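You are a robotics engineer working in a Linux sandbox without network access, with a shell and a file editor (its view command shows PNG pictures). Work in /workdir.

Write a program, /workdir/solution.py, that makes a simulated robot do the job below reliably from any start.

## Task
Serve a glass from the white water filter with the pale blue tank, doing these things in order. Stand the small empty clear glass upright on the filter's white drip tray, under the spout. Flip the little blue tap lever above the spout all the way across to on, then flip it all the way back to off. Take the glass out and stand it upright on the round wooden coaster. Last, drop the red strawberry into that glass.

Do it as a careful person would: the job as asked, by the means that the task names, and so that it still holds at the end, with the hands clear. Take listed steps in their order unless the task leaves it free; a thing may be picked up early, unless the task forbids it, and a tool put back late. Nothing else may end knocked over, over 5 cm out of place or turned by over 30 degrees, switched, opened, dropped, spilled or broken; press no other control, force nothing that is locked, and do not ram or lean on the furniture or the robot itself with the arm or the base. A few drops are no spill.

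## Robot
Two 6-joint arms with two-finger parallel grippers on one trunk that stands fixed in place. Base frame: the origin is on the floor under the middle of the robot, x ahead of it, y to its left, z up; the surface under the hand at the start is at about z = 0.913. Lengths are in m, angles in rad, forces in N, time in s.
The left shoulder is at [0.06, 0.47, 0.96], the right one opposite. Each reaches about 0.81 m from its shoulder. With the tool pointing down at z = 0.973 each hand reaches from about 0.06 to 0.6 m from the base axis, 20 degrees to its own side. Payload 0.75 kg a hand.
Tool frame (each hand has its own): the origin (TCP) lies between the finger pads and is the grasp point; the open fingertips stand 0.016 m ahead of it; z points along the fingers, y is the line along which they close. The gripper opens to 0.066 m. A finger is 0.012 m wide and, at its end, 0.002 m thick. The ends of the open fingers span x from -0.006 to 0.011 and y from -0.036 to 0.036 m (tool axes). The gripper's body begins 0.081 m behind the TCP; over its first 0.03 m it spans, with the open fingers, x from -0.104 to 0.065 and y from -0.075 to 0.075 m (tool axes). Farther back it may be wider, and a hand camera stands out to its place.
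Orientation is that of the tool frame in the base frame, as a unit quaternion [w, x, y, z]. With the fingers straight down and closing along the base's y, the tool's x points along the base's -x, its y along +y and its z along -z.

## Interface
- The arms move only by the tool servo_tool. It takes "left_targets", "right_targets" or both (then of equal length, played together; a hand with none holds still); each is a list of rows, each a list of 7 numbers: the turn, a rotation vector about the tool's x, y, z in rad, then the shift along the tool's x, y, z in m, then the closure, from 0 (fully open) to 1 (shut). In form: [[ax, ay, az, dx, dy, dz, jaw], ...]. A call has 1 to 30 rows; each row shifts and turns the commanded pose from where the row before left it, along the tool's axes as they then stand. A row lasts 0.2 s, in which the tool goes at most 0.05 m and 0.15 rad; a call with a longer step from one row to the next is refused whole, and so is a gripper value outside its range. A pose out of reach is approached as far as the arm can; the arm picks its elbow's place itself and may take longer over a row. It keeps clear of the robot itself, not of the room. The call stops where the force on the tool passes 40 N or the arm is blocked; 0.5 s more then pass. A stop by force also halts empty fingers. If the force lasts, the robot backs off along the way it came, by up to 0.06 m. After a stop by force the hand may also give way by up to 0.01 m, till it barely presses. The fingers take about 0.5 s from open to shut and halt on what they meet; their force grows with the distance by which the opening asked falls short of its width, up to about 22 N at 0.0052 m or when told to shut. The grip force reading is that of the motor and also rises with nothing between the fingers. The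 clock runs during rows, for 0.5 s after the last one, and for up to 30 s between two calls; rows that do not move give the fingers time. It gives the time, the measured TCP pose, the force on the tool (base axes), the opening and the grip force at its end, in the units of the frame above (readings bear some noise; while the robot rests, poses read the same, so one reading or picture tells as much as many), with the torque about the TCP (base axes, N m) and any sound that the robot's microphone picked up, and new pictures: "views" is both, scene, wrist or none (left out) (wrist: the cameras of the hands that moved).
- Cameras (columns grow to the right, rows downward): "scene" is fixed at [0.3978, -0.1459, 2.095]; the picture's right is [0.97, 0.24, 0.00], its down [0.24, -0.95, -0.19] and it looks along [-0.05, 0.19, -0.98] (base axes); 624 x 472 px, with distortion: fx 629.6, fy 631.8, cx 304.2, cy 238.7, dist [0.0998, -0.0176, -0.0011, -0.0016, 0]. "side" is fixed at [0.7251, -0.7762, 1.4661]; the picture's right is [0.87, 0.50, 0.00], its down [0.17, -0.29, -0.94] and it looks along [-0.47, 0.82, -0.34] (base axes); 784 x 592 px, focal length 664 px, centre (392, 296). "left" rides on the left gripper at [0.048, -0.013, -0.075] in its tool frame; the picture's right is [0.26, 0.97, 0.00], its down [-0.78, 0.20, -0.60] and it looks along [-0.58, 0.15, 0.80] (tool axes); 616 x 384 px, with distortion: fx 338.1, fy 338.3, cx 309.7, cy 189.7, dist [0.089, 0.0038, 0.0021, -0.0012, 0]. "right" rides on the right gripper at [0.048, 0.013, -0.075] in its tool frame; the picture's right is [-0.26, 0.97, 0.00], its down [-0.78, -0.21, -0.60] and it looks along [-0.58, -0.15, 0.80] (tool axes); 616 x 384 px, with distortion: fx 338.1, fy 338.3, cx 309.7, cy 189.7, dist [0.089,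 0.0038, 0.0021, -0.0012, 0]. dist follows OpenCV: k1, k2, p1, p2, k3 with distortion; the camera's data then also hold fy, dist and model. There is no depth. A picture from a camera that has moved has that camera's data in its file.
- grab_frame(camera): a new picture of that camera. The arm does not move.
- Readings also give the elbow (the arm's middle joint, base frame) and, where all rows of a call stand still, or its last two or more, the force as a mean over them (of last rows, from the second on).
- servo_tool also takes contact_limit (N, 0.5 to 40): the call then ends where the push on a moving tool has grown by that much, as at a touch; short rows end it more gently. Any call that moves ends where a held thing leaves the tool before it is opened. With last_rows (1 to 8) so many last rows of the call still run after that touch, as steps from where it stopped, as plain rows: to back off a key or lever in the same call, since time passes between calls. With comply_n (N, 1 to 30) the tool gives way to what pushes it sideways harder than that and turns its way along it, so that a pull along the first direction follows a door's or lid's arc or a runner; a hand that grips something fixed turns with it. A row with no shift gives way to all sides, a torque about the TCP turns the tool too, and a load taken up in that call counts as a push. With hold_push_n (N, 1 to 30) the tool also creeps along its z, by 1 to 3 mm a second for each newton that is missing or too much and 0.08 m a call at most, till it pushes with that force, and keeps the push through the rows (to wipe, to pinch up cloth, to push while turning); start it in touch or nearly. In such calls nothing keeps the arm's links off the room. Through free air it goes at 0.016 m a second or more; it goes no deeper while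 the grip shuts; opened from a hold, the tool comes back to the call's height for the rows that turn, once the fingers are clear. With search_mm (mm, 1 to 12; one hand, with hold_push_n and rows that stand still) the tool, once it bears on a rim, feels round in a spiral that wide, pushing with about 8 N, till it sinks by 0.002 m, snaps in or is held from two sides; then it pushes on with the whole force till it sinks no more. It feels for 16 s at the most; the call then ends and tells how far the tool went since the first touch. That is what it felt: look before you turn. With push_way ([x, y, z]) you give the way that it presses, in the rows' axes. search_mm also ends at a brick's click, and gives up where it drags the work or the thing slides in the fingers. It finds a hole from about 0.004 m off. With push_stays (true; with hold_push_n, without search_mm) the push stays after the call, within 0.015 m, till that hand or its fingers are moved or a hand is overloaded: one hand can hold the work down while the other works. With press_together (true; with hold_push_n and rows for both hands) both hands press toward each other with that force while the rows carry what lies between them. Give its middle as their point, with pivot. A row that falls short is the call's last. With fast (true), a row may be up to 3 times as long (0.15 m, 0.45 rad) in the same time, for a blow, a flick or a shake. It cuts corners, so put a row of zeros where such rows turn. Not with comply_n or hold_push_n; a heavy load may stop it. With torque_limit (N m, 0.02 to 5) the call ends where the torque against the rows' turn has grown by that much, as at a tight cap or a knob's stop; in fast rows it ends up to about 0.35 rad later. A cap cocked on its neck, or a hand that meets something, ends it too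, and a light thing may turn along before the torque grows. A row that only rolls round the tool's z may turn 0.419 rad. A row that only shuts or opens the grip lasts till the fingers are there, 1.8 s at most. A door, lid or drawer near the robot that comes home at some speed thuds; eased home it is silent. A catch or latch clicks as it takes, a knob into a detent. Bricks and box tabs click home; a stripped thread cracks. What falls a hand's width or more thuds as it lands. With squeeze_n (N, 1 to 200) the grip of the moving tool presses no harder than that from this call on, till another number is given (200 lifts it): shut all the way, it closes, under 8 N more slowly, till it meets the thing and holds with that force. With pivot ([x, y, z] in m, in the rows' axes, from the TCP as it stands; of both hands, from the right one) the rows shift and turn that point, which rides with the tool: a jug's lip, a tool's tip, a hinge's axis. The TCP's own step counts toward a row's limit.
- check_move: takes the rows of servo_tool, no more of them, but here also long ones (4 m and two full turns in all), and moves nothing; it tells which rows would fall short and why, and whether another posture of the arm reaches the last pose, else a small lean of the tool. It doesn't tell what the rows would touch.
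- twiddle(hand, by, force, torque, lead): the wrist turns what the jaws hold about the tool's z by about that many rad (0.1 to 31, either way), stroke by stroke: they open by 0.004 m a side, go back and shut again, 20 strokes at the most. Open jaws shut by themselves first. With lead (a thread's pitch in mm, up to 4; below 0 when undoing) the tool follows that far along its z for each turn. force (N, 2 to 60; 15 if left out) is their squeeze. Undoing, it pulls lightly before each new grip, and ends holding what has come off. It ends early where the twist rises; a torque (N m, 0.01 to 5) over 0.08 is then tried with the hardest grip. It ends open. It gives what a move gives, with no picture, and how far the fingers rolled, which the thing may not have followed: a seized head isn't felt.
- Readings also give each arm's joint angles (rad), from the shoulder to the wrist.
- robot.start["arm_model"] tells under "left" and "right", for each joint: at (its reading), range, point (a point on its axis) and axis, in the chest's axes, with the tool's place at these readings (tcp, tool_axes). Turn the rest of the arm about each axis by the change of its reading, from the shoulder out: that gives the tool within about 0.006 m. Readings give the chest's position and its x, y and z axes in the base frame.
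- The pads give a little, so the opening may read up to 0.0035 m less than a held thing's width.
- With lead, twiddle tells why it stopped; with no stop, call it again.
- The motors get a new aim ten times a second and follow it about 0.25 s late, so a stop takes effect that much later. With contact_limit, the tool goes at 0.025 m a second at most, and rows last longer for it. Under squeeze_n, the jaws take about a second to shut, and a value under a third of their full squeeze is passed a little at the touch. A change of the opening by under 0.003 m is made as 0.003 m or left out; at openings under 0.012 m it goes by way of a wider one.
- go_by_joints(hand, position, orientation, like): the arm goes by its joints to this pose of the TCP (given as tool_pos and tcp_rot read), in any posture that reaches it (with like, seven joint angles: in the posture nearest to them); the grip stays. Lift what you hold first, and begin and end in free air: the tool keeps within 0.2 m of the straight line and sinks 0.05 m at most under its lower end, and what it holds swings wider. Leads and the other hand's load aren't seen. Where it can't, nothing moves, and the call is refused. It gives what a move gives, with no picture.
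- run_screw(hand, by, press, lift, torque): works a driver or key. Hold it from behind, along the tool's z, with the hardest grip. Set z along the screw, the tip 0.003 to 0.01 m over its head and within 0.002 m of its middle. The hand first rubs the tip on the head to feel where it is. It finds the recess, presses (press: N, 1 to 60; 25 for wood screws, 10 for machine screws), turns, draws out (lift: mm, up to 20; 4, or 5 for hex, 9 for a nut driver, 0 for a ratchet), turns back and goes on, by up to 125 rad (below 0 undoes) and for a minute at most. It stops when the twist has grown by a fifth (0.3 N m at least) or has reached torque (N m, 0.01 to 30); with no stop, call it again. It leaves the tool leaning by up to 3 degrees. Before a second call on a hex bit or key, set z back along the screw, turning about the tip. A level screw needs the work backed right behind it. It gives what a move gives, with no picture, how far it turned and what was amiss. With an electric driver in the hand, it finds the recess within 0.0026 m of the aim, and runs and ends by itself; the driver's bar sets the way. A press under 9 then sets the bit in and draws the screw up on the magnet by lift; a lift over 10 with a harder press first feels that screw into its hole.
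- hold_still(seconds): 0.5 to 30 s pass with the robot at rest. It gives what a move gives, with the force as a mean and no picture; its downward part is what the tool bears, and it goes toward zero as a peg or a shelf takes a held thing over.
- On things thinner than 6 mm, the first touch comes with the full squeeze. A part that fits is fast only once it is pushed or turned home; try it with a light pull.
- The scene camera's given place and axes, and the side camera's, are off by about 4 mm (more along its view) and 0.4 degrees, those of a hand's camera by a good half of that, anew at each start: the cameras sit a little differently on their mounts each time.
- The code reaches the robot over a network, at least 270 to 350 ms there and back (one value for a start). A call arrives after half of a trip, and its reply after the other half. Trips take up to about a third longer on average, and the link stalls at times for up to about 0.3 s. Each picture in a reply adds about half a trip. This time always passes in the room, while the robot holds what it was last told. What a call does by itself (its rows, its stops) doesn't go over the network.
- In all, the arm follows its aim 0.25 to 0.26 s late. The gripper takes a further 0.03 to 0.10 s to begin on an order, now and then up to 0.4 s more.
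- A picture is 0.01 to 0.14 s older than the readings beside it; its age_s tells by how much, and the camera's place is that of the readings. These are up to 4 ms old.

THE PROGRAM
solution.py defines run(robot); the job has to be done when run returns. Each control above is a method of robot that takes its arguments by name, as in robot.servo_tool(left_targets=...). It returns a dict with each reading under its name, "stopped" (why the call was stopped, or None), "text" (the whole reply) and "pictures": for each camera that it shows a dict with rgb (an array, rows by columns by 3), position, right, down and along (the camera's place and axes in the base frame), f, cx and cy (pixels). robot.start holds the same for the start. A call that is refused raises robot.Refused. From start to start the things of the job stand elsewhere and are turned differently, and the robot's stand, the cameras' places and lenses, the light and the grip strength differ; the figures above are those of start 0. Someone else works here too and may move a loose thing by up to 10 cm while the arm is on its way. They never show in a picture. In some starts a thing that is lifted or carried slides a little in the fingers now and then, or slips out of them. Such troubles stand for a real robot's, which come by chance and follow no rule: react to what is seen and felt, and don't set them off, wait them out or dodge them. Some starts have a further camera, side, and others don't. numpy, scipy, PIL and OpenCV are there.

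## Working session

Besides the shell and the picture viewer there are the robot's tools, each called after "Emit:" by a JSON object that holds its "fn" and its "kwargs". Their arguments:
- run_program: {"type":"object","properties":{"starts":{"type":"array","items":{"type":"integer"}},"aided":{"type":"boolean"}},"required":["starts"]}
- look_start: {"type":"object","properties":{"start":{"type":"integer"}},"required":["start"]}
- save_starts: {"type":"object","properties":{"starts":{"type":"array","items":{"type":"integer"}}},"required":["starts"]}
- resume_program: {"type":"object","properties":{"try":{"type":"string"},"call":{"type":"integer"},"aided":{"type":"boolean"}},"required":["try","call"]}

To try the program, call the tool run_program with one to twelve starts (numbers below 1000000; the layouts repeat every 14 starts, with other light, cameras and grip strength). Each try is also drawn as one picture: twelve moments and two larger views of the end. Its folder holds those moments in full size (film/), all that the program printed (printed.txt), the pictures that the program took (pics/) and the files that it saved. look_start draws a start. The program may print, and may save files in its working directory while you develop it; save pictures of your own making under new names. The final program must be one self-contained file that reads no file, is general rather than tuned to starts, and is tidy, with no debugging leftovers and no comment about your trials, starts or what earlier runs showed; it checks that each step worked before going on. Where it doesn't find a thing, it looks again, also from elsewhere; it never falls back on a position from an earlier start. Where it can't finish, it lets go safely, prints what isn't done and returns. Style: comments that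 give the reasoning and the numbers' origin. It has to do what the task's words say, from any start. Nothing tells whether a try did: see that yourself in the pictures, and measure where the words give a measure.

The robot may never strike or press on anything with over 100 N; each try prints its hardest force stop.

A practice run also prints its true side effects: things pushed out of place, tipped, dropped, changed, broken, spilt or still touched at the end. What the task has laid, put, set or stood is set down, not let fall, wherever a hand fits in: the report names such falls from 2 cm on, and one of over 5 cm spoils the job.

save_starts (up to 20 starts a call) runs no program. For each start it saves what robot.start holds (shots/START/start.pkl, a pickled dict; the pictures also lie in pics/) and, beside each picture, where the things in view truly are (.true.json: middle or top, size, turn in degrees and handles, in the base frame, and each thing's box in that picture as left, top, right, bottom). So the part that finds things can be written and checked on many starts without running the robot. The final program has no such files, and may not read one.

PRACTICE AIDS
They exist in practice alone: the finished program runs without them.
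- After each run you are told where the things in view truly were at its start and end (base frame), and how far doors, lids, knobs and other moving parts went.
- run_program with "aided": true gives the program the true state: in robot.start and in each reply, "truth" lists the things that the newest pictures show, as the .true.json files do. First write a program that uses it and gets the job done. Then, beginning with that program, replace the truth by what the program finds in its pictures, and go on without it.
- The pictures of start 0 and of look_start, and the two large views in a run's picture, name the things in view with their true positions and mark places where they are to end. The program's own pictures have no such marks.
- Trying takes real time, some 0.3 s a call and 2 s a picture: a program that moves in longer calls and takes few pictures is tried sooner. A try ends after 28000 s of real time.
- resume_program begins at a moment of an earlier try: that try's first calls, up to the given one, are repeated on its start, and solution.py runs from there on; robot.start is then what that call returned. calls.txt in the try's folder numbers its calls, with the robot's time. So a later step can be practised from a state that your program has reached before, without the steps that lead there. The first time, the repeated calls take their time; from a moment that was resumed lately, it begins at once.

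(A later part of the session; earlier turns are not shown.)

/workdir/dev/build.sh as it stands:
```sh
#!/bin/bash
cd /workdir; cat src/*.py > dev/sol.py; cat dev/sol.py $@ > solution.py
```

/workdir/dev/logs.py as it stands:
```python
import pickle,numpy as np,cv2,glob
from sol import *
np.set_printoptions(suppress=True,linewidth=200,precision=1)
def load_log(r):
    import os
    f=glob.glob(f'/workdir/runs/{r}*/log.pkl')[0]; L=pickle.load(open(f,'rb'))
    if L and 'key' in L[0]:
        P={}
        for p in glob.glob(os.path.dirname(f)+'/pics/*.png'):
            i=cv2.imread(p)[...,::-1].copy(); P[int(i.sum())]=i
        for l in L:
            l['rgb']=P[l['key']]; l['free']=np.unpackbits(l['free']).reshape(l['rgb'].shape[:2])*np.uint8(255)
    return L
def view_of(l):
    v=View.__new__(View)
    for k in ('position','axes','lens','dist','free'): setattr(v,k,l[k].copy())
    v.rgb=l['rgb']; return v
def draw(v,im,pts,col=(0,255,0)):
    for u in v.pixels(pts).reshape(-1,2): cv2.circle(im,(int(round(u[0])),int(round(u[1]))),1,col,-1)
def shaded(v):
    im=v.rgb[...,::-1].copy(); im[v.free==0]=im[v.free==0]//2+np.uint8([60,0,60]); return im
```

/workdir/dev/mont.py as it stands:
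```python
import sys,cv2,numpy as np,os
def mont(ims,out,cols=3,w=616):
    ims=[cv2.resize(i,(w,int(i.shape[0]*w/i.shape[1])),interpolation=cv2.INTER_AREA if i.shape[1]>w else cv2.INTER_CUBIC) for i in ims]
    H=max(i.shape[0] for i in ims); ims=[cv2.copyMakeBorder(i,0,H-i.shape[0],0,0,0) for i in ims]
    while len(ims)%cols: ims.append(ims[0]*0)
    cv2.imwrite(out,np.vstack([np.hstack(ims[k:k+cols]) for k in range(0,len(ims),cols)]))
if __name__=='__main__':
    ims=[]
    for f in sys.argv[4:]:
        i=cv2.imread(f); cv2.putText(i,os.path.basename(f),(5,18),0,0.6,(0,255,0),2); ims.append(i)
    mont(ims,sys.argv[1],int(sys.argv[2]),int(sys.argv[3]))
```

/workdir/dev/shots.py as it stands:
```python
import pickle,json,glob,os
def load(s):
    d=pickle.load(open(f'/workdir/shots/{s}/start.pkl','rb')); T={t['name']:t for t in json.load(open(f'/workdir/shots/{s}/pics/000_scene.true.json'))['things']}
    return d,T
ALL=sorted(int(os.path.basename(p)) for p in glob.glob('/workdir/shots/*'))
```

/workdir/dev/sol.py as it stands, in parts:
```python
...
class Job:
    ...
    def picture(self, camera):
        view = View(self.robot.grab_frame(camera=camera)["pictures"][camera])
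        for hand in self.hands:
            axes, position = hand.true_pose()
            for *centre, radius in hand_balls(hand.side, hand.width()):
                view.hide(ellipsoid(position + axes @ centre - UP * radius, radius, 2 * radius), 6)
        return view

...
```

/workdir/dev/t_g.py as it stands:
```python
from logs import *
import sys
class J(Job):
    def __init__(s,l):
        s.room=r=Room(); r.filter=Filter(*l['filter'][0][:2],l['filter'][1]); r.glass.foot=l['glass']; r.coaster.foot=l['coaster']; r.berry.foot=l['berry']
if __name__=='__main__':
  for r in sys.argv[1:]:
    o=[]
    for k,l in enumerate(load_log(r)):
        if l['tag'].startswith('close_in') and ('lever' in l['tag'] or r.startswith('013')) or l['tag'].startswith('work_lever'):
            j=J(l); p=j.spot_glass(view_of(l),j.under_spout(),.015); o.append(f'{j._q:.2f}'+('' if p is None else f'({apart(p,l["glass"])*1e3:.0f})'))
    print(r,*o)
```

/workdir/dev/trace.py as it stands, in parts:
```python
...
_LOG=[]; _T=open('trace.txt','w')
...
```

```bash
cd /workdir; sed -n 331,640p src/g_job.py; cat dev/trace.py
```

```text
        self.check_hold(view)
        return view

    def carry(self, target, yaw, watch=None, any_hold=False):
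        """Take what is held to above `target()` in short legs; `watch` sees each leg's picture."""
        room, grip, thing = self.room, self.grip, self.grip.thing
        for _ in range(6):
            planned, offset, here = target(), grip.offset, grip.station()
            start = self.lifted(thing, thing.foot, here[3]) if here[2] < CARRY_Z - 0.004 else here
            path = room.route(grip, start, self.lifted(thing, planned, yaw))[1]
            for _, other, _ in room.ways_in(grip, planned)[:12] if path is None else []:
                if path is None:
                    yaw, path = other, room.route(grip, start, self.lifted(thing, planned, other))[1]
            if path is None:
                raise Trouble(f"this grip does not get the {thing.name} to its place")
            for leg in [[start]] + np.array_split(path, (len(path) + 3) // 4):
                if self.hold_is_poor() and not any_hold:
                    raise Trouble("the glass has slid in the fingers")
                view = self.go_with_load(leg, step=0.015)
                if watch:
                    watch(view)
                # If the place has moved, or the thing hangs lower, the way has to be planned anew.
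                if apart(target(), planned) > 0.012 or grip.offset[2] < offset[2] - 0.007:
                    break
            else:
                return yaw
        raise Trouble(f"the {thing.name} does not get to its place")

    def set_down(self, place, yaw):
        """Lower the held thing until what is under it stops the hand, and let go."""
        grip, place = self.grip, at_height(place, self.room.support(place))
        for height in (0.005, -0.004, -0.008, -0.012, -0.016):
            self.go_with_load([np.r_[place + UP * height, yaw]], step=0.005, in_air=height > 0)
            if height < 0 and grip.thing.foot[2] > place[2] + height + 0.0025:
                break
        grip.thing.foot = at_height(grip.thing.foot, place[2])
        self.holding = False
        grip.hand.set_fingers(grip.opening)
        self.withdraw()
        view = self.look(grip.hand)
        self.follow(grip.thing, view)
        return view

    def fetch(self, thing, target, watch=None):
        """Pick the thing up and bring it over `target()`, by way of a free spot if need be."""
        self.withdraw()
        self.locate(thing)
        self.glance(self.picture("scene"))
        cost, grip, yaw, end_yaw = self.plan(thing, thing.foot, target())
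        relay_cost, spot = self.relay_spot(thing, target()) if cost > 5 else (np.inf, None)
        if relay_cost + 2 < cost:
            _, grip, yaw, end_yaw = self.plan(thing, thing.foot, spot)
            self.pick(grip, yaw)
            self.set_down(spot, self.carry(lambda: spot, end_yaw))
            cost, grip, yaw, end_yaw = self.plan(thing, thing.foot, target())
        if grip is None:
            raise Trouble(f"no hand gets the {thing.name} to its place")
        self.pick(grip, yaw)
        return self.carry(target, end_yaw, watch)

    def put_by(self):
        """Put down what is held: the strawberry where it came from, the glass as near by as can be."""
        room, grip = self.room, self.grip
        here = grip.station()
        if grip.thing is room.berry:
            spot = grip.taken_from
        elif room.bears_glass(here[:3]):
            return self.set_down(here[:3], here[3])
        else:
            spots = [spot for spot in room.free_spots(grip.thing) if room.ways_in(grip, spot)]
            spot = min([*spots, grip.taken_from], key=lambda spot: apart(spot, here))
        return self.set_down(spot, self.carry(lambda: spot, here[3], any_hold=True))

    def recover(self):
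        """After trouble: put down what is held and back off."""
        grip = self.grip
        if self.holding and self.still_held():
            try:
                self.put_by()
            except Trouble:
                if self.holding and self.still_held():
                    self.set_down(grip.station()[:3], grip.station()[3])
        if self.holding:  # it has slipped out: see where it has got to
            self.holding, fell_from, grip.thing.foot = False, grip.thing.foot, None
            grip.hand.set_fingers(grip.opening)
            self.withdraw()
            grip.thing.foot = self.spot(grip.thing, self.look(grip.hand), fell_from)
        self.withdraw()

    # ------------------------------------------------------------------------------ the steps

    def under_spout(self):
        return at_height(self.room.filter.origin, TRAY_Z)

    def glass_is_at(self, place, tolerance):
        foot = self.room.glass.foot
        return foot is not None and apart(foot, place) < tolerance

    def glass_to_tray(self):
        # The stream is 14 mm across at most and the glass 53 mm inside: 12 mm off leaves room.
        if not self.glass_is_at(self.under_spout(), 0.012):
            seen = []
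            yaw = self.fetch(self.room.glass, self.under_spout,
                             lambda view: seen.append(self.follow_tray(view)))
            if not any(seen[-3:]):
                self.recover()
                self.survey()
                raise Trouble("the tray is not where it was")
            self.set_down(self.under_spout(), yaw)
            self.check_under_spout()

    def check_under_spout(self):
        if not self.glass_is_at(self.under_spout(), 0.012):
            raise Trouble("the glass does not stand under the spout")

    def see_lever(self, view, reach=0.018):
        """Which way the lever leans, or None.  Its place also tells the filter's, within `reach`."""
        room, place = self.room, self.room.filter
        # The spout's white top gives the colour of the light.
        top = np.mgrid[-0.01:0.06:0.005, -0.014:0.015:0.007, SPOUT_TOP:SPOUT_TOP + 1].T[0]
        light = np.percentile(view.sample(view.rgb, place.to_room(top)), 80, axis=(0, 1)) + 20
        # A part of the lever would fit any lean, so all of it has to show.
        fits = {state: find_outline(view, lambda rgb: blueness(rgb * light.mean() / light),
                                    place.lever(state), place.origin, reach, 0.0004, shown=0.95)[0]
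                for state in LEVER_LEANS}
        state = max(fits, key=lambda state: fits[state][0])
        score, origin = fits[state]
        if score < 0.65:
            return None
        if self.glass_is_at(place.origin, GRILLE_R):  # it rides along when the filter slides
            room.glass.foot = room.glass.foot + origin - place.origin
        place.origin = origin
        self.lever.foot = place.to_room(LEVER_PIVOT + (0.015 * LEVER_LEANS[state], 0, 0))
        return state

    def follow_lever(self, view):
        before = self.lever.foot
        if self.see_lever(view) is None:
            raise Trouble("the lever is not to be seen")
        return apart(before, self.lever.foot)

    def reach_lever(self):
        """Put the fingers round the lever's top from the side, and give the hand's yaw."""
        room, place = self.room, self.room.filter
        self.lever.foot = place.to_room(LEVER_PIVOT + (0.005, 0, 0))
        # Nearly square to the lever's way: a slanting finger would slide off it.
        yaws = place.yaw + np.array([-82, -76, -70, 70, 76, 82]) * DEG
        grips = [Grip(hand, self.lever, dip * DEG, (0, 0, -0.017), LEVER_GAP)
                 for hand in self.hands for dip in (25, 30, 35)]
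        ways = [(*way, grip) for grip in grips
                for way in room.ways_in(grip, place.to_room(LEVER_PIVOT + (0.013, 0, 0)), yaws)]
        if not ways:
            raise Trouble("no hand gets to the lever")
        _, yaw, _, grip = min(ways, key=lambda way: way[0])

        def follow_both(view):
            moved = self.follow_lever(view)
            if not self.flipped_on:
                self.follow(room.glass, view)
                self.check_under_spout()
            return moved

        self.come_near(grip, yaw, follow_both)
        self.close_in(yaw, follow_both, [0.07], 0.003)
        self.close_in(yaw, self.follow_lever, (0.035, 0.015, 0), 0.003)
        return yaw

    def flip_lever(self, yaw, state):
        """Pinch the lever, roll it over to `state`, let go and see that it has snapped home.

        A plain push takes nearly the force that slides the whole filter, and the finger can ride
        over the lever's top.  A pinch holds on, and turns the lever by a pair of forces."""
        grip, hand, place = self.grip, self.grip.hand, self.room.filter
        way = place.axes[:, 0] * np.sign(LEVER_LEANS[state])
        for roll in np.array([17, 21, 21]) * DEG:  # the lever itself leans by 19 degrees
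            axes, position = grip.pose(np.r_[place.to_room(LEVER_PIVOT) + way * 0.006, yaw])
            hand.jaw = 1.0
            hand.move((turn(np.cross(UP, way) * roll) @ axes, position), step=0.02, in_air=False,
                      end_width=LEVER_GAP)
            # The lever's two ends lie 13 mm apart: a shorter reach cannot take one for the other.
            seen = self.see_lever(self.look(hand), 0.008)
            if seen is None or np.linalg.norm(grip.station()[:3] - self.lever.foot) > 0.008:
                seen = self.regain_lever(yaw)
            if seen == state:
                return
        raise Trouble(f"the lever does not go to {state}")

    def regain_lever(self, yaw):
        """Back off till the lever shows, go round it again and tell which way it leans.

        This takes as few moves as it can, for the water may be running."""
        grip = self.grip
        for back in (0.025, 0.06):
            grip.hand.move(grip.pose(grip.station(), 0.02), grip.pose(np.r_[self.lever.foot, yaw], back),
                           step=0.02)
            seen = self.see_lever(self.look(grip.hand))
            if seen is not None:
                self.close_in(yaw, self.follow_lever, [0.02, 0] if back > 0.03 else [0], 0.003)
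                return seen
        raise Trouble("the lever is not to be seen")

    def work_lever(self):
        if not self.flipped_on:
            self.glass_to_tray()
        yaw = self.reach_lever()
        grip, hand = self.grip, self.grip.hand
        if not self.flipped_on:
            self.flip_lever(yaw, "on")
            self.flipped_on = True
        # The glass would be full in some 11 s.  Checking and flipping back take a third of that.
        self.flip_lever(yaw, "off")
        hand.move(grip.pose(np.r_[self.lever.foot, yaw]), look=False)
        self.withdraw()
        if self.see_lever(self.look(hand)) != "off":
            raise Trouble("the lever is not seen to be off")

    def on_coaster(self):
        return at_height(self.room.coaster.foot, COASTER_Z)

    def watch_coaster(self, view):
        """Follow the coaster while the glass is on its way; near it, it has to show."""
        room = self.room
        foot = self.spot(room.coaster, view, room.coaster.foot)
        if foot is not None:
            room.coaster.foot = foot
        return foot is not None

    def glass_to_coaster(self):
        room = self.room
        self.locate(room.coaster)
        # The coaster's radius is 19 mm more than the glass's.
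        if not self.glass_is_at(room.coaster.foot, 0.014):
            seen = []
            yaw = self.fetch(room.glass, self.on_coaster, lambda view: seen.append(self.watch_coaster(view)))
            if not any(seen[-2:]):
                room.coaster.lose()
                raise Trouble("the coaster is not where it was")
            self.watch_coaster(self.set_down(room.coaster.foot, yaw))
            if not self.glass_is_at(room.coaster.foot, 0.014):
                raise Trouble("the glass does not stand well on the coaster")

    def over_glass(self):
        """Where the strawberry is let go: just in the glass's mouth, the fingertips over its rim."""
        return self.room.glass.foot + UP * (GLASS_H - 0.003)

    def watch_glass(self, view):
        """Follow the glass while the strawberry is on its way; the fruit hides a part of the rim."""
        room = self.room
        view.hide(room.berry.outline(), 6)
        foot = self.spot_glass(view, room.glass.foot, 0.02, least=0.43)
        if foot is not None:
            room.glass.foot = foot
        return foot is not None

    def berry_to_glass(self):
        room = self.room
        self.glass_to_coaster()
        self.locate(room.berry)
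        if self.glass_is_at(room.berry.foot, GLASS_R):
            return
        yaw = self.fetch(room.berry, self.over_glass)
        hand = self.grip.hand
        # From a little short of the glass, its far rim shows beyond the fruit.
        short = self.over_glass() + UP * 0.022 - heading(yaw) * 0.018
        if not self.watch_glass(self.go_with_load([np.r_[short, yaw]])):
            room.glass.lose()
            raise Trouble("the glass is not where it was")
        self.go_with_load([np.r_[self.over_glass() + UP * height, yaw] for height in (0.012, 0)])
        self.holding, room.berry.foot = False, None
        hand.set_fingers(0.042)
        self.withdraw()
        view = self.look(hand)
        self.follow(room.glass, view)
        room.berry.foot = self.spot(room.berry, view, room.glass.foot)
        if room.berry.foot is None or not self.glass_is_at(room.berry.foot, GLASS_R):
            raise Trouble("the strawberry is not seen in the glass")


def run(robot):
    job = Job(robot)
    steps = [("find the things", job.survey),
             ("stand the glass on the tray", job.glass_to_tray),
             ("flip the lever on and off", job.work_lever),
             ("stand the glass on the coaster", job.glass_to_coaster),
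             ("drop the strawberry into the glass", job.berry_to_glass)]
    tries = 0
    while steps and tries < 8:
        name, step = steps[0]
        try:
            job.recover()
            step()
            steps, tries = steps[1:], 0
        except Trouble as trouble:
            print(f"Trying to {name}: {trouble}.")
            tries += 1
    for hand in job.hands:
        try:
            job.recover()
            job.park(hand)
        except Trouble as trouble:
            print(f"Trying to clear the {hand.side} hand: {trouble}.")
    print("Not done: " + "; ".join(name for name, _ in steps) + "." if steps else "Done.")


import pickle, sys, time, traceback
np.set_printoptions(suppress=True, precision=1, linewidth=200)
_LOG=[]; _T=open('trace.txt','w')
def _p(*a): print(*a,file=_T,flush=True)
def _tr(h,name):
    for t in h.reply.get('truth',[]) or []:
        if t['name']==name: return t
def _wrap(cls,name,after=None,before=None):
    f=getattr(cls,name)
    def g(*a,**k):
        if before: before(*a,**k)
        r=f(*a,**k)
        if after: after(r,*a,**k)
        return r
    setattr(cls,name,g)
def _mv(self,*poses,**k): self._goal=poses[-1]
def _look(v,job,h):
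    A,p=h.true_pose(); rep=h.reply; goal=getattr(h,'_goal',None); h._goal=None; r=job.room
    who='<'.join(f.name for f in traceback.extract_stack()[-3:-9:-1] if f.name not in('g','run','<lambda>','<module>','_run_code','_run_module_as_main'))
    _LOG.append(dict(tag=who,side=h.side,key=int(v.rgb.sum()),position=v.position,axes=v.axes,lens=v.lens,dist=v.dist,free=v.free.copy()>0,pose=(A,p),width=h.width(),truth=rep.get('truth'),filter=(r.filter.origin,r.filter.yaw),glass=r.glass.foot,coaster=r.coaster.foot,berry=r.berry.foot,holding=job.holding))
    _LOG[-1]['free']=np.packbits(_LOG[-1]['free'])
    s='' if goal is None else f'miss {(p-goal[1])*1e3} {np.linalg.norm(turn_vector(A@goal[0].T))/DEG:.1f}'
    _p(f'#{len(_LOG)-1} {who} {h.side[0]} t{rep["clock"]:.0f}','' if v.matched else 'NOMATCH',f'p {np.round(p*1e3).astype(int)} err {h.error[:3]/DEG}{h.error[3:]*1e3}',s,f'F{np.linalg.norm(rep[h.side+"_force"]):.0f} w{h.width()*1e3:.1f}/{rep[h.side+"_gripper_force"]:.0f}',rep.get('heard') or '',(_tr(h,'water filter tap') or {}).get('now','') if 'lever' in who else '')
_wrap(Hand,'move',before=_mv); _wrap(Job,'look',after=_look)
_last={}
def _note(name):
    f=globals()[name]
    def g(*a,**k):
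        r=f(*a,**k); _last.setdefault(name,[]).append(r); return r
    globals()[name]=g
_note('fit_rim'); _note('find_outline')
def _clear(*a,**k): _last.clear()
def _d(a,b): return None if a is None else (a-b)[:2]*1e3
_gs=Job.glass_sightings
def _gs2(j,v,near,reach):
    r=list(_gs(j,v,near,reach)); j._q=sorted(((round(float(q),2),round(apart(f,near)*1e3)) for q,f in r),reverse=True); j._q=[j._q[0]]+[x for x in j._q if abs(x[1]-j._q[0][1])>4][:1]; return r
Job.glass_sightings=_gs2
_wrap(Job,'spot_glass',after=lambda r,j,v,near,*a,**k:_p('    glass',_d(r,near),j._q))
_wrap(Job,'spot',before=_clear,after=lambda r,j,t,v,near,*a:t is j.room.glass or _p('   ',t.name,_d(r,near),[round(x[0][0],2) for x in _last['find_outline']]))
_wrap(Job,'see_lever',before=_clear,after=lambda r,j,v,*a:_p('    lever',r,[round(x[0][0],2) for x in _last['find_outline']],j.room.filter.origin*1e3))
_wrap(Job,'check_hold',before=_clear,after=lambda r,j,v:_last and _p('    hold',*[round(x[0],2) for x in _last['fit_rim']],j.grip.offset*1e3,'foot',j.room.glass.foot*1e3))
_wrap(Job,'follow_tray',after=lambda r,j,v:_p('    tray',r,j.room.filter.origin*1e3))
_wrap(Job,'pick',before=lambda j,g,yaw:_p('PICK',g.thing.name,g.hand.side,round(g.dip/DEG),round(yaw/DEG),g.thing.foot*1e3))
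_wrap(Job,'carry',before=lambda j,t,yaw,*a,**k:_p('CARRY',t()*1e3,round(yaw/DEG)))
_wrap(Job,'survey',after=lambda r,j:_p('SURVEY',j.room.filter.origin*1e3,round(j.room.filter.yaw/DEG,1),[(t.name,t.foot*1e3) for t in j.room.things()]))
_wrap(Hand,'swing',before=lambda h,q:_p('  swing',h.side[0],np.round(q/DEG).astype(int)))
_Tinit=Trouble.__init__
def _ti(self,*a): _Tinit(self,*a); _p('TROUBLE',*a)
Trouble.__init__=_ti
_run=run
def run(robot):
    try: _run(robot)
    finally: pickle.dump(_LOG,open('log.pkl','wb'))
```

```bash
cd /workdir; cat dev/t_ov.py dev/t_ov2.py dev/t_ex.py; cat dev/see.py; cat dev/tr.sh; ls dev; W=200 dev/tr.sh 024_start24 2>/dev/null | head -80
```

```text
from logs import *
from t_g import J
import sys,glob,os,sol
from shots import load
def med(s,c):
    return np.median(load(s)[0]['pictures'][c]['rgb'].reshape(-1,3),0)
fo=sol.find_outline; last=[]
def fo2(*a,**k): r=fo(*a,**k); last.append(r[0][0]); return r
sol.find_outline=fo2
res={}
for r in sys.argv[2:]:
    r=os.path.basename(r); L=load_log(r); s=int(r.split('start')[1]); M={c:med(s,c) for c in('left','right')}
    sd=[k for k,l in enumerate(L) if l['tag'].startswith('go_with_load<set_down') and 'carry' in L[k-1]['tag']]
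    for nm,tgt,rb in (('dark cold',68,.9),('dark warm',68,1.28),('bright cold',165,.9),('bright warm',165,1.28)):
        def V(k):
            l=L[k]; v=view_of(l); m=M[l['side']]; c=np.sqrt(rb/(m[0]/m[2])); v.rgb=np.uint8(np.clip(v.rgb*(tgt/m.mean())*np.array([c,1,1/c]),0,255)); j=J(l); j.lever=Thing('lever',.005,.02); last.clear(); return v,j,l
        put=lambda what,x:res.setdefault((what,nm),[]).append((round(float(x),2),r,k))
        for k,l in enumerate(L):
            t=l['tag']
            if k+1 in sd and apart(l['glass'],l['filter'][0])<.02:
                v,j,l=V(k); w=whiteness(v.rgb); put('tray',tray_contrast(v,w,j.room.filter,.005,.3))
                for d in ((.02,0),(-.02,0),(0,.02),(0,-.02)): put('tray off',-tray_contrast(v,w,Filter(*(l['filter'][0][:2]+d),l['filter'][1]),.005,.3))
            if k+1 in sd and apart(l['glass'],l['coaster'])<.02:
                sc=[]
                for kk in (k-1,k): v,j,l=V(kk); j.spot(j.room.coaster,v,l['coaster']); sc.append(last[1])
                put('coaster',max(sc))
            if 'lever' in t.split('<')[0] or 'reach_lever' in t:
                v,j,l=V(k); j.see_lever(v); put('lever',max(last)); put('lever gap',max(last)-min(last[0],last[2]))
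            if 'pick<fetch<berry' in t and not l['holding']:
                v,j,l=V(k); j.spot(j.room.berry,v,l['berry']); put('berry',last[1])
            if t.startswith('berry_to_glass'):
                v,j,l=V(k); j.spot(j.room.berry,v,l['glass']); put('pink',last[-1])
pickle.dump(res,open(f'ov{sys.argv[1]}.pkl','wb'))
import pickle,numpy as np
a,b=[pickle.load(open(f'ov{i}.pkl','rb')) for i in (0,1)]
for k in sorted(a):
    R=sorted(a[k]+b[k]); print(k,len(R),np.percentile([r[0] for r in R],[0,5,25,50]).round(2),R[0][1:])
from logs import *
from shots import *
rows=[]
for s in ALL:
    d,T=load(s)
    for c in ('left','right','scene'):
        im=d['pictures'][c]['rgb'].astype(float)
        if c=='scene':
            v=View(d['pictures'][c]); g=Grid((.3,-.3),(.5,0),.004); p=g.plan(v,COUNTER_Z)[0].reshape(-1,3); m=np.median(p,0)
        else:
            m=np.median(np.vstack([im[250:380,:60].reshape(-1,3),im[250:380,-60:].reshape(-1,3)]),0); m=np.median(im.reshape(-1,3),0)
        g=im.mean(2); noise=np.median(abs(g-blur(g,1.0)))
        rows.append((s,c,m.mean(),m[0]/m[2],m[1]/np.sqrt(m[0]*m[2]),noise,(im.min(2)>250).mean()))
for c in ('left','right','scene'):
    R=[r for r in rows if r[1]==c]; print(c)
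    for i,n in ((2,'bright'),(3,'r/b'),(4,'green'),(5,'noise'),(6,'sat')):
        R.sort(key=lambda r:r[i]); print(' ',n,[(r[0],round(float(r[i]),2)) for r in R[:4]],round(R[len(R)//2][i],2),[(r[0],round(float(r[i]),2)) for r in R[-5:]],'s24',[round(float(r[i]),2) for r in R if r[0]==24])
from logs import *
from mont import mont
import sys
L=load_log(sys.argv[1]); ims=[]
for k in sys.argv[2:]:
    l=L[int(k)]; v=view_of(l); im=v.rgb[...,::-1].copy()
    if l['glass'] is not None: draw(v,im,cylinder(l['glass']+UP*GLASS_H,GLASS_R,0))
    if l['coaster'] is not None: draw(v,im,cylinder(l['coaster']+UP*.006,COASTER_R,0),(255,0,0))
    draw(v,im,cylinder(at_height(l['filter'][0],TRAY_Z),GRILLE_R,0),(0,0,255))
    cv2.putText(im,f"{k} {l['tag'][:30]}",(5,18),0,0.6,(0,255,0),2); ims.append(im)
n=len(ims); mont(ims,'/workdir/pics/a.png',min(n,3) if n<=9 else 4,616 if n<=2 else 500 if n<=9 else 420)
#!/bin/bash
# usage: tr.sh run [from [to]]  : compact trace
sed -E 's/err \[[^]]*\]\[[^]]*\]//; s/ +/ /g; s/\[ /[/g; s/<[a-z_<]*//; s/array//g' /workdir/runs/$1*/trace.txt | grep -v '^ swing' | awk '/^ /{printf " |%s",$0;next}{printf "\n%s",$0}' | sed -n "${2:-1},${3:-\$}p" | cut -c1-${W:-190}
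E0.npy
build.sh
dev_list.py
dev_side.py
e1.py
e2.py
e3.py
e4.py
e5.py
e6.py
e7.py
fing.npz
fing.py
fing2.py
fing3.py
fit.py
fit2.py
g1.py
geo.py
gg0.pkl
gg1.pkl
gl
gl_set.py
glq0.pkl
glq1.pkl
glr0.pkl
glr1.pkl
hy.pkl
hy2.pkl
lev_stats.sh
lib0.py
logs.py
mont.py
near_015_start7.pkl
near_015_start8.pkl
ov0.pkl
ov1.pkl
reg.py
see.py
shots.py
sol.py
t_ag.py
t_cal.py
t_clear.py
t_co.py
t_ex.py
t_f.py
t_far.py
t_g.py
t_gg.py
t_gl.py
t_gl2.py
t_gl3.py
t_gl4.py
t_gl5.py
t_gl6.py
t_gl7.py
t_gl8.py
t_h.py
t_jo.py
t_lev.py
t_lg.py
t_lg2.py
t_lg3.py
t_near.py
t_out.py
t_ov.py
t_ov2.py
t_plan.py
t_reach.py
t_reg.py
t_rim.py
t_scene.py
t_scene2.py
t_scene3.py
t_sv.py
t_w.py
t_w2.py
t_w3.py
tr.sh
trace.py
vis0.py
x0.py
x1.py

SURVEY [506.2 100.3 0. ] 0.6 [('glass', ([462.5, -46.5, 913. ])), ('coaster', ([318., -152., 913.])), ('strawberry', ([336., -42., 913.]))]
PICK glass left 35 -30 [462.5 -46.5 913. ]
#0 come_near l t9 p [383 -3 1066] F8 w66.0/0  | glass [-0.2 1.3] [(0.73, 1), (0.25, 89)]
#1 close_in l t12 p [406 -12 1049] miss [0.1 0.3 0.7] 0.2 F15 w66.0/0  | glass [-0.1 -0.2] [(0.67, 0), (0.28, 55)]
#2 close_in l t14 p [421 -21 1027] miss [0.4 0.2 -0.6] 0.5 F16 w66.0/0  | glass [0.5 0.6] [(0.66, 1), (0.28, 26)]
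#3 close_in l t17 p [434 -29 1011] miss [-0.1 -0.4 0.1] 0.2 F16 w66.0/0  | glass [-0.5 0.3] [(0.66, 1), (0.23, 63)]
#4 close_in l t19 p [444 -34 997] miss [0.4 -0.2 0. ] 0.3 F18 w66.0/0  | glass [-0.1 -0.5] [(0.63, 1), (0.23, 34)]
#5 close_in l t21 p [451 -39 986] miss [-0.7 -0.2 -0.4] 0.3 F17 w66.0/0  | glass [-0.1 0.2] [(0.62, 0), (0.23, 50)]
#6 close_in l t24 p [458 -44 976] miss [-0.2 -1.7 0.1] 0.1 F18 w66.0/0  | glass [-0.4 0.3] [(0.55, 0), (0.21, 17)]
#7 close_in l t26 p [459 -43 972] miss [0.6 -0.2 -4. ] 0.4 F22 w66.0/0  | glass [0.3 0.1] [(0.56, 0), (0.26, 16)]
#8 close_in l t28 p [457 -42 971] miss [-1. 0. -5.3] 0.6 F16 w66.0/0  | glass [-0.5 0.2] [(0.59, 1), (0.29, 9)]
#9 pick l t30 p [458 -42 971] F15 w52.0/24  | hold 0.66 [6.9 -0.2 -60.4] foot [462.8 -45.7 910.8]
CARRY [506.2 100.3 929. ] 10
#10 go_with_load l t32 p [458 -41 998] miss [1. 1.1 -5.9] 0.6 F10 w52.0/24  | hold 0.64 [6.6 -0.7 -60.7] foot [463. -44.2 937.2] | tray False [506.2 100.3 0. ]
#11 go_with_load l t34 p [465 -6 995] miss [-2.2 0.3 -8.8] 1.5 F21 w52.0/24  | hold 0.66 [7.5 -0.9 -60.3] foot [471.2 -8.1 934.9] | tray False [506.2 100.3 0. ]
#12 go_with_load l t36 p [475 29 999] miss [-2.1 -0.4 -4.8] 1.1 F21 w52.0/24  | hold 0.76 [7.5 -0.9 -60.8] foot [481.5 27.7 938.1] | tray False [506.2 100.3 0. ]
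#13 go_with_load l t39 p [487 65 1002] miss [-0.3 0.7 -2.6] 0.9 F9 w52.0/24  | hold 0.72 [7.2 -0.4 -60.3] foot [493.8 65.3 941.4] | tray False [506.2 100.3 0. ]
#14 go_with_load l t41 p [502 98 1002] miss [2.7 -1. -1.5] 0.3 F13 w52.0/24  | hold 0.42 0.41 [7.2 -0.4 -60.3] foot [508.6 99.4 942. ] | tray False [506.2 100.3 0. ]
```

```bash
cd /workdir/dev; python3 see.py 024_start24 0 4 10 12 13 14
```

```text
(no output)
```

View /workdir/pics/a.png

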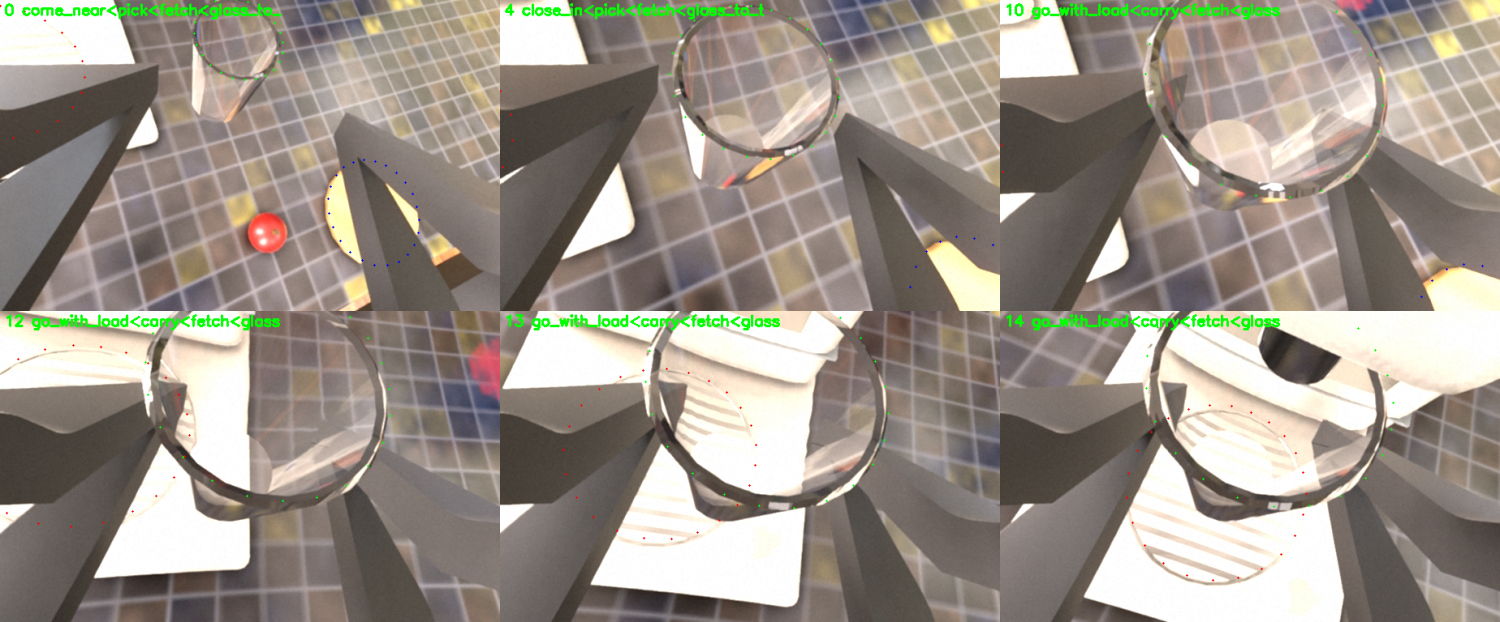

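```bash
cd /workdir; cat > dev/x_tray.py <<'EOF'


_ft=Job.follow_tray
Job.follow_tray=lambda j,v:(_ft(j,v),True)[1]
_sd=Job.set_down
def _sd2(j,place,yaw):
    v=j.picture('scene'); _LOG.append(dict(_LOG[-1],tag='scene@set_down',side='scene',key=int(v.rgb.sum()),position=v.position,axes=v.axes,lens=v.lens,dist=v.dist,free=np.packbits(v.free>0)))
    return _sd(j,place,yaw)
Job.set_down=_sd2
EOF
dev/build.sh dev/trace.py dev/x_tray.py; cat dev/logs.py; cd dev; python3 t_ex.py
```

```text
import pickle,numpy as np,cv2,glob
from sol import *
np.set_printoptions(suppress=True,linewidth=200,precision=1)
def load_log(r):
    import os
    f=glob.glob(f'/workdir/runs/{r}*/log.pkl')[0]; L=pickle.load(open(f,'rb'))
    if L and 'key' in L[0]:
        P={}
        for p in glob.glob(os.path.dirname(f)+'/pics/*.png'):
            i=cv2.imread(p)[...,::-1].copy(); P[int(i.sum())]=i
        for l in L:
            l['rgb']=P[l['key']]; l['free']=np.unpackbits(l['free']).reshape(l['rgb'].shape[:2])*np.uint8(255)
    return L
def view_of(l):
    v=View.__new__(View)
    for k in ('position','axes','lens','dist','free'): setattr(v,k,l[k].copy())
    v.rgb=l['rgb']; return v
def draw(v,im,pts,col=(0,255,0)):
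    for u in v.pixels(pts).reshape(-1,2): cv2.circle(im,(int(round(u[0])),int(round(u[1]))),1,col,-1)
def shaded(v):
    im=v.rgb[...,::-1].copy(); im[v.free==0]=im[v.free==0]//2+np.uint8([60,0,60]); return im
left
  bright [(1, 72.33), (7, 76.33), (105, 80.67), (116, 81.0)] 102.0 [(98, 129.0), (19, 132.33), (23, 135.33), (32, 138.0), (24, 157.67)] s24 [157.67]
  r/b [(82, 0.9), (6, 0.96), (15, 0.96), (89, 0.96)] 1.12 [(39, 1.23), (2, 1.24), (68, 1.24), (23, 1.26), (95, 1.26)] s24 [1.21]
  green [(58, 0.95), (77, 0.97), (66, 0.97), (73, 0.97)] 1.0 [(82, 1.02), (64, 1.02), (111, 1.02), (39, 1.02), (75, 1.03)] s24 [0.98]
  noise [(113, 0.67), (100, 0.72), (35, 0.73), (107, 0.73)] 1.05 [(11, 1.67), (18, 1.7), (94, 1.75), (33, 1.77), (25, 1.8)] s24 [1.45]
  sat [(71, 0.0), (26, 0.0), (68, 0.0), (30, 0.0)] 0.01 [(63, 0.06), (24, 0.07), (35, 0.07), (29, 0.08), (113, 0.09)] s24 [0.07]
right
  bright [(46, 70.33), (110, 73.33), (6, 76.0), (47, 77.67)] 95.33 [(109, 127.67), (32, 128.33), (51, 131.33), (115, 135.67), (99, 137.67)] s24 [105.33]
  r/b [(51, 0.96), (72, 0.98), (37, 0.99), (82, 1.0)] 1.09 [(84, 1.22), (93, 1.23), (75, 1.23), (108, 1.24), (85, 1.26)] s24 [1.08]
  green [(108, 0.96), (90, 0.97), (41, 0.97), (118, 0.97)] 1.0 [(28, 1.03), (35, 1.03), (110, 1.04), (85, 1.04), (113, 1.04)] s24 [0.98]
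  noise [(20, 0.65), (35, 0.69), (82, 0.69), (90, 0.69)] 1.08 [(70, 1.61), (45, 1.61), (79, 1.63), (110, 1.66), (107, 1.66)] s24 [1.12]
  sat [(20, 0.0), (35, 0.0), (82, 0.0), (90, 0.0)] 0.0 [(51, 0.01), (40, 0.01), (115, 0.01), (77, 0.01), (99, 0.02)] s24 [0.0]
scene
  bright [(73, 69.67), (89, 79.0), (8, 82.33), (30, 85.0)] 102.67 [(15, 123.33), (54, 123.5), (52, 125.33), (93, 126.0), (19, 126.67)] s24 [115.0]
  r/b [(22, 0.96), (89, 0.96), (90, 0.98), (113, 0.99)] 1.08 [(53, 1.19), (81, 1.2), (111, 1.21), (110, 1.22), (96, 1.24)] s24 [1.13]
  green [(59, 0.94), (36, 0.96), (42, 0.96), (27, 0.96)] 0.99 [(28, 1.01), (119, 1.01), (104, 1.01), (116, 1.01), (23, 1.02)] s24 [0.98]
  noise [(117, 1.05), (53, 1.09), (107, 1.1), (73, 1.11)] 2.0 [(66, 2.68), (60, 2.72), (78, 2.81), (116, 2.82), (90, 3.01)] s24 [1.63]
  sat [(73, 0.0), (55, 0.0), (59, 0.0), (27, 0.0)] 0.01 [(93, 0.04), (72, 0.04), (87, 0.04), (115, 0.05), (52, 0.05)] s24 [0.02]
```

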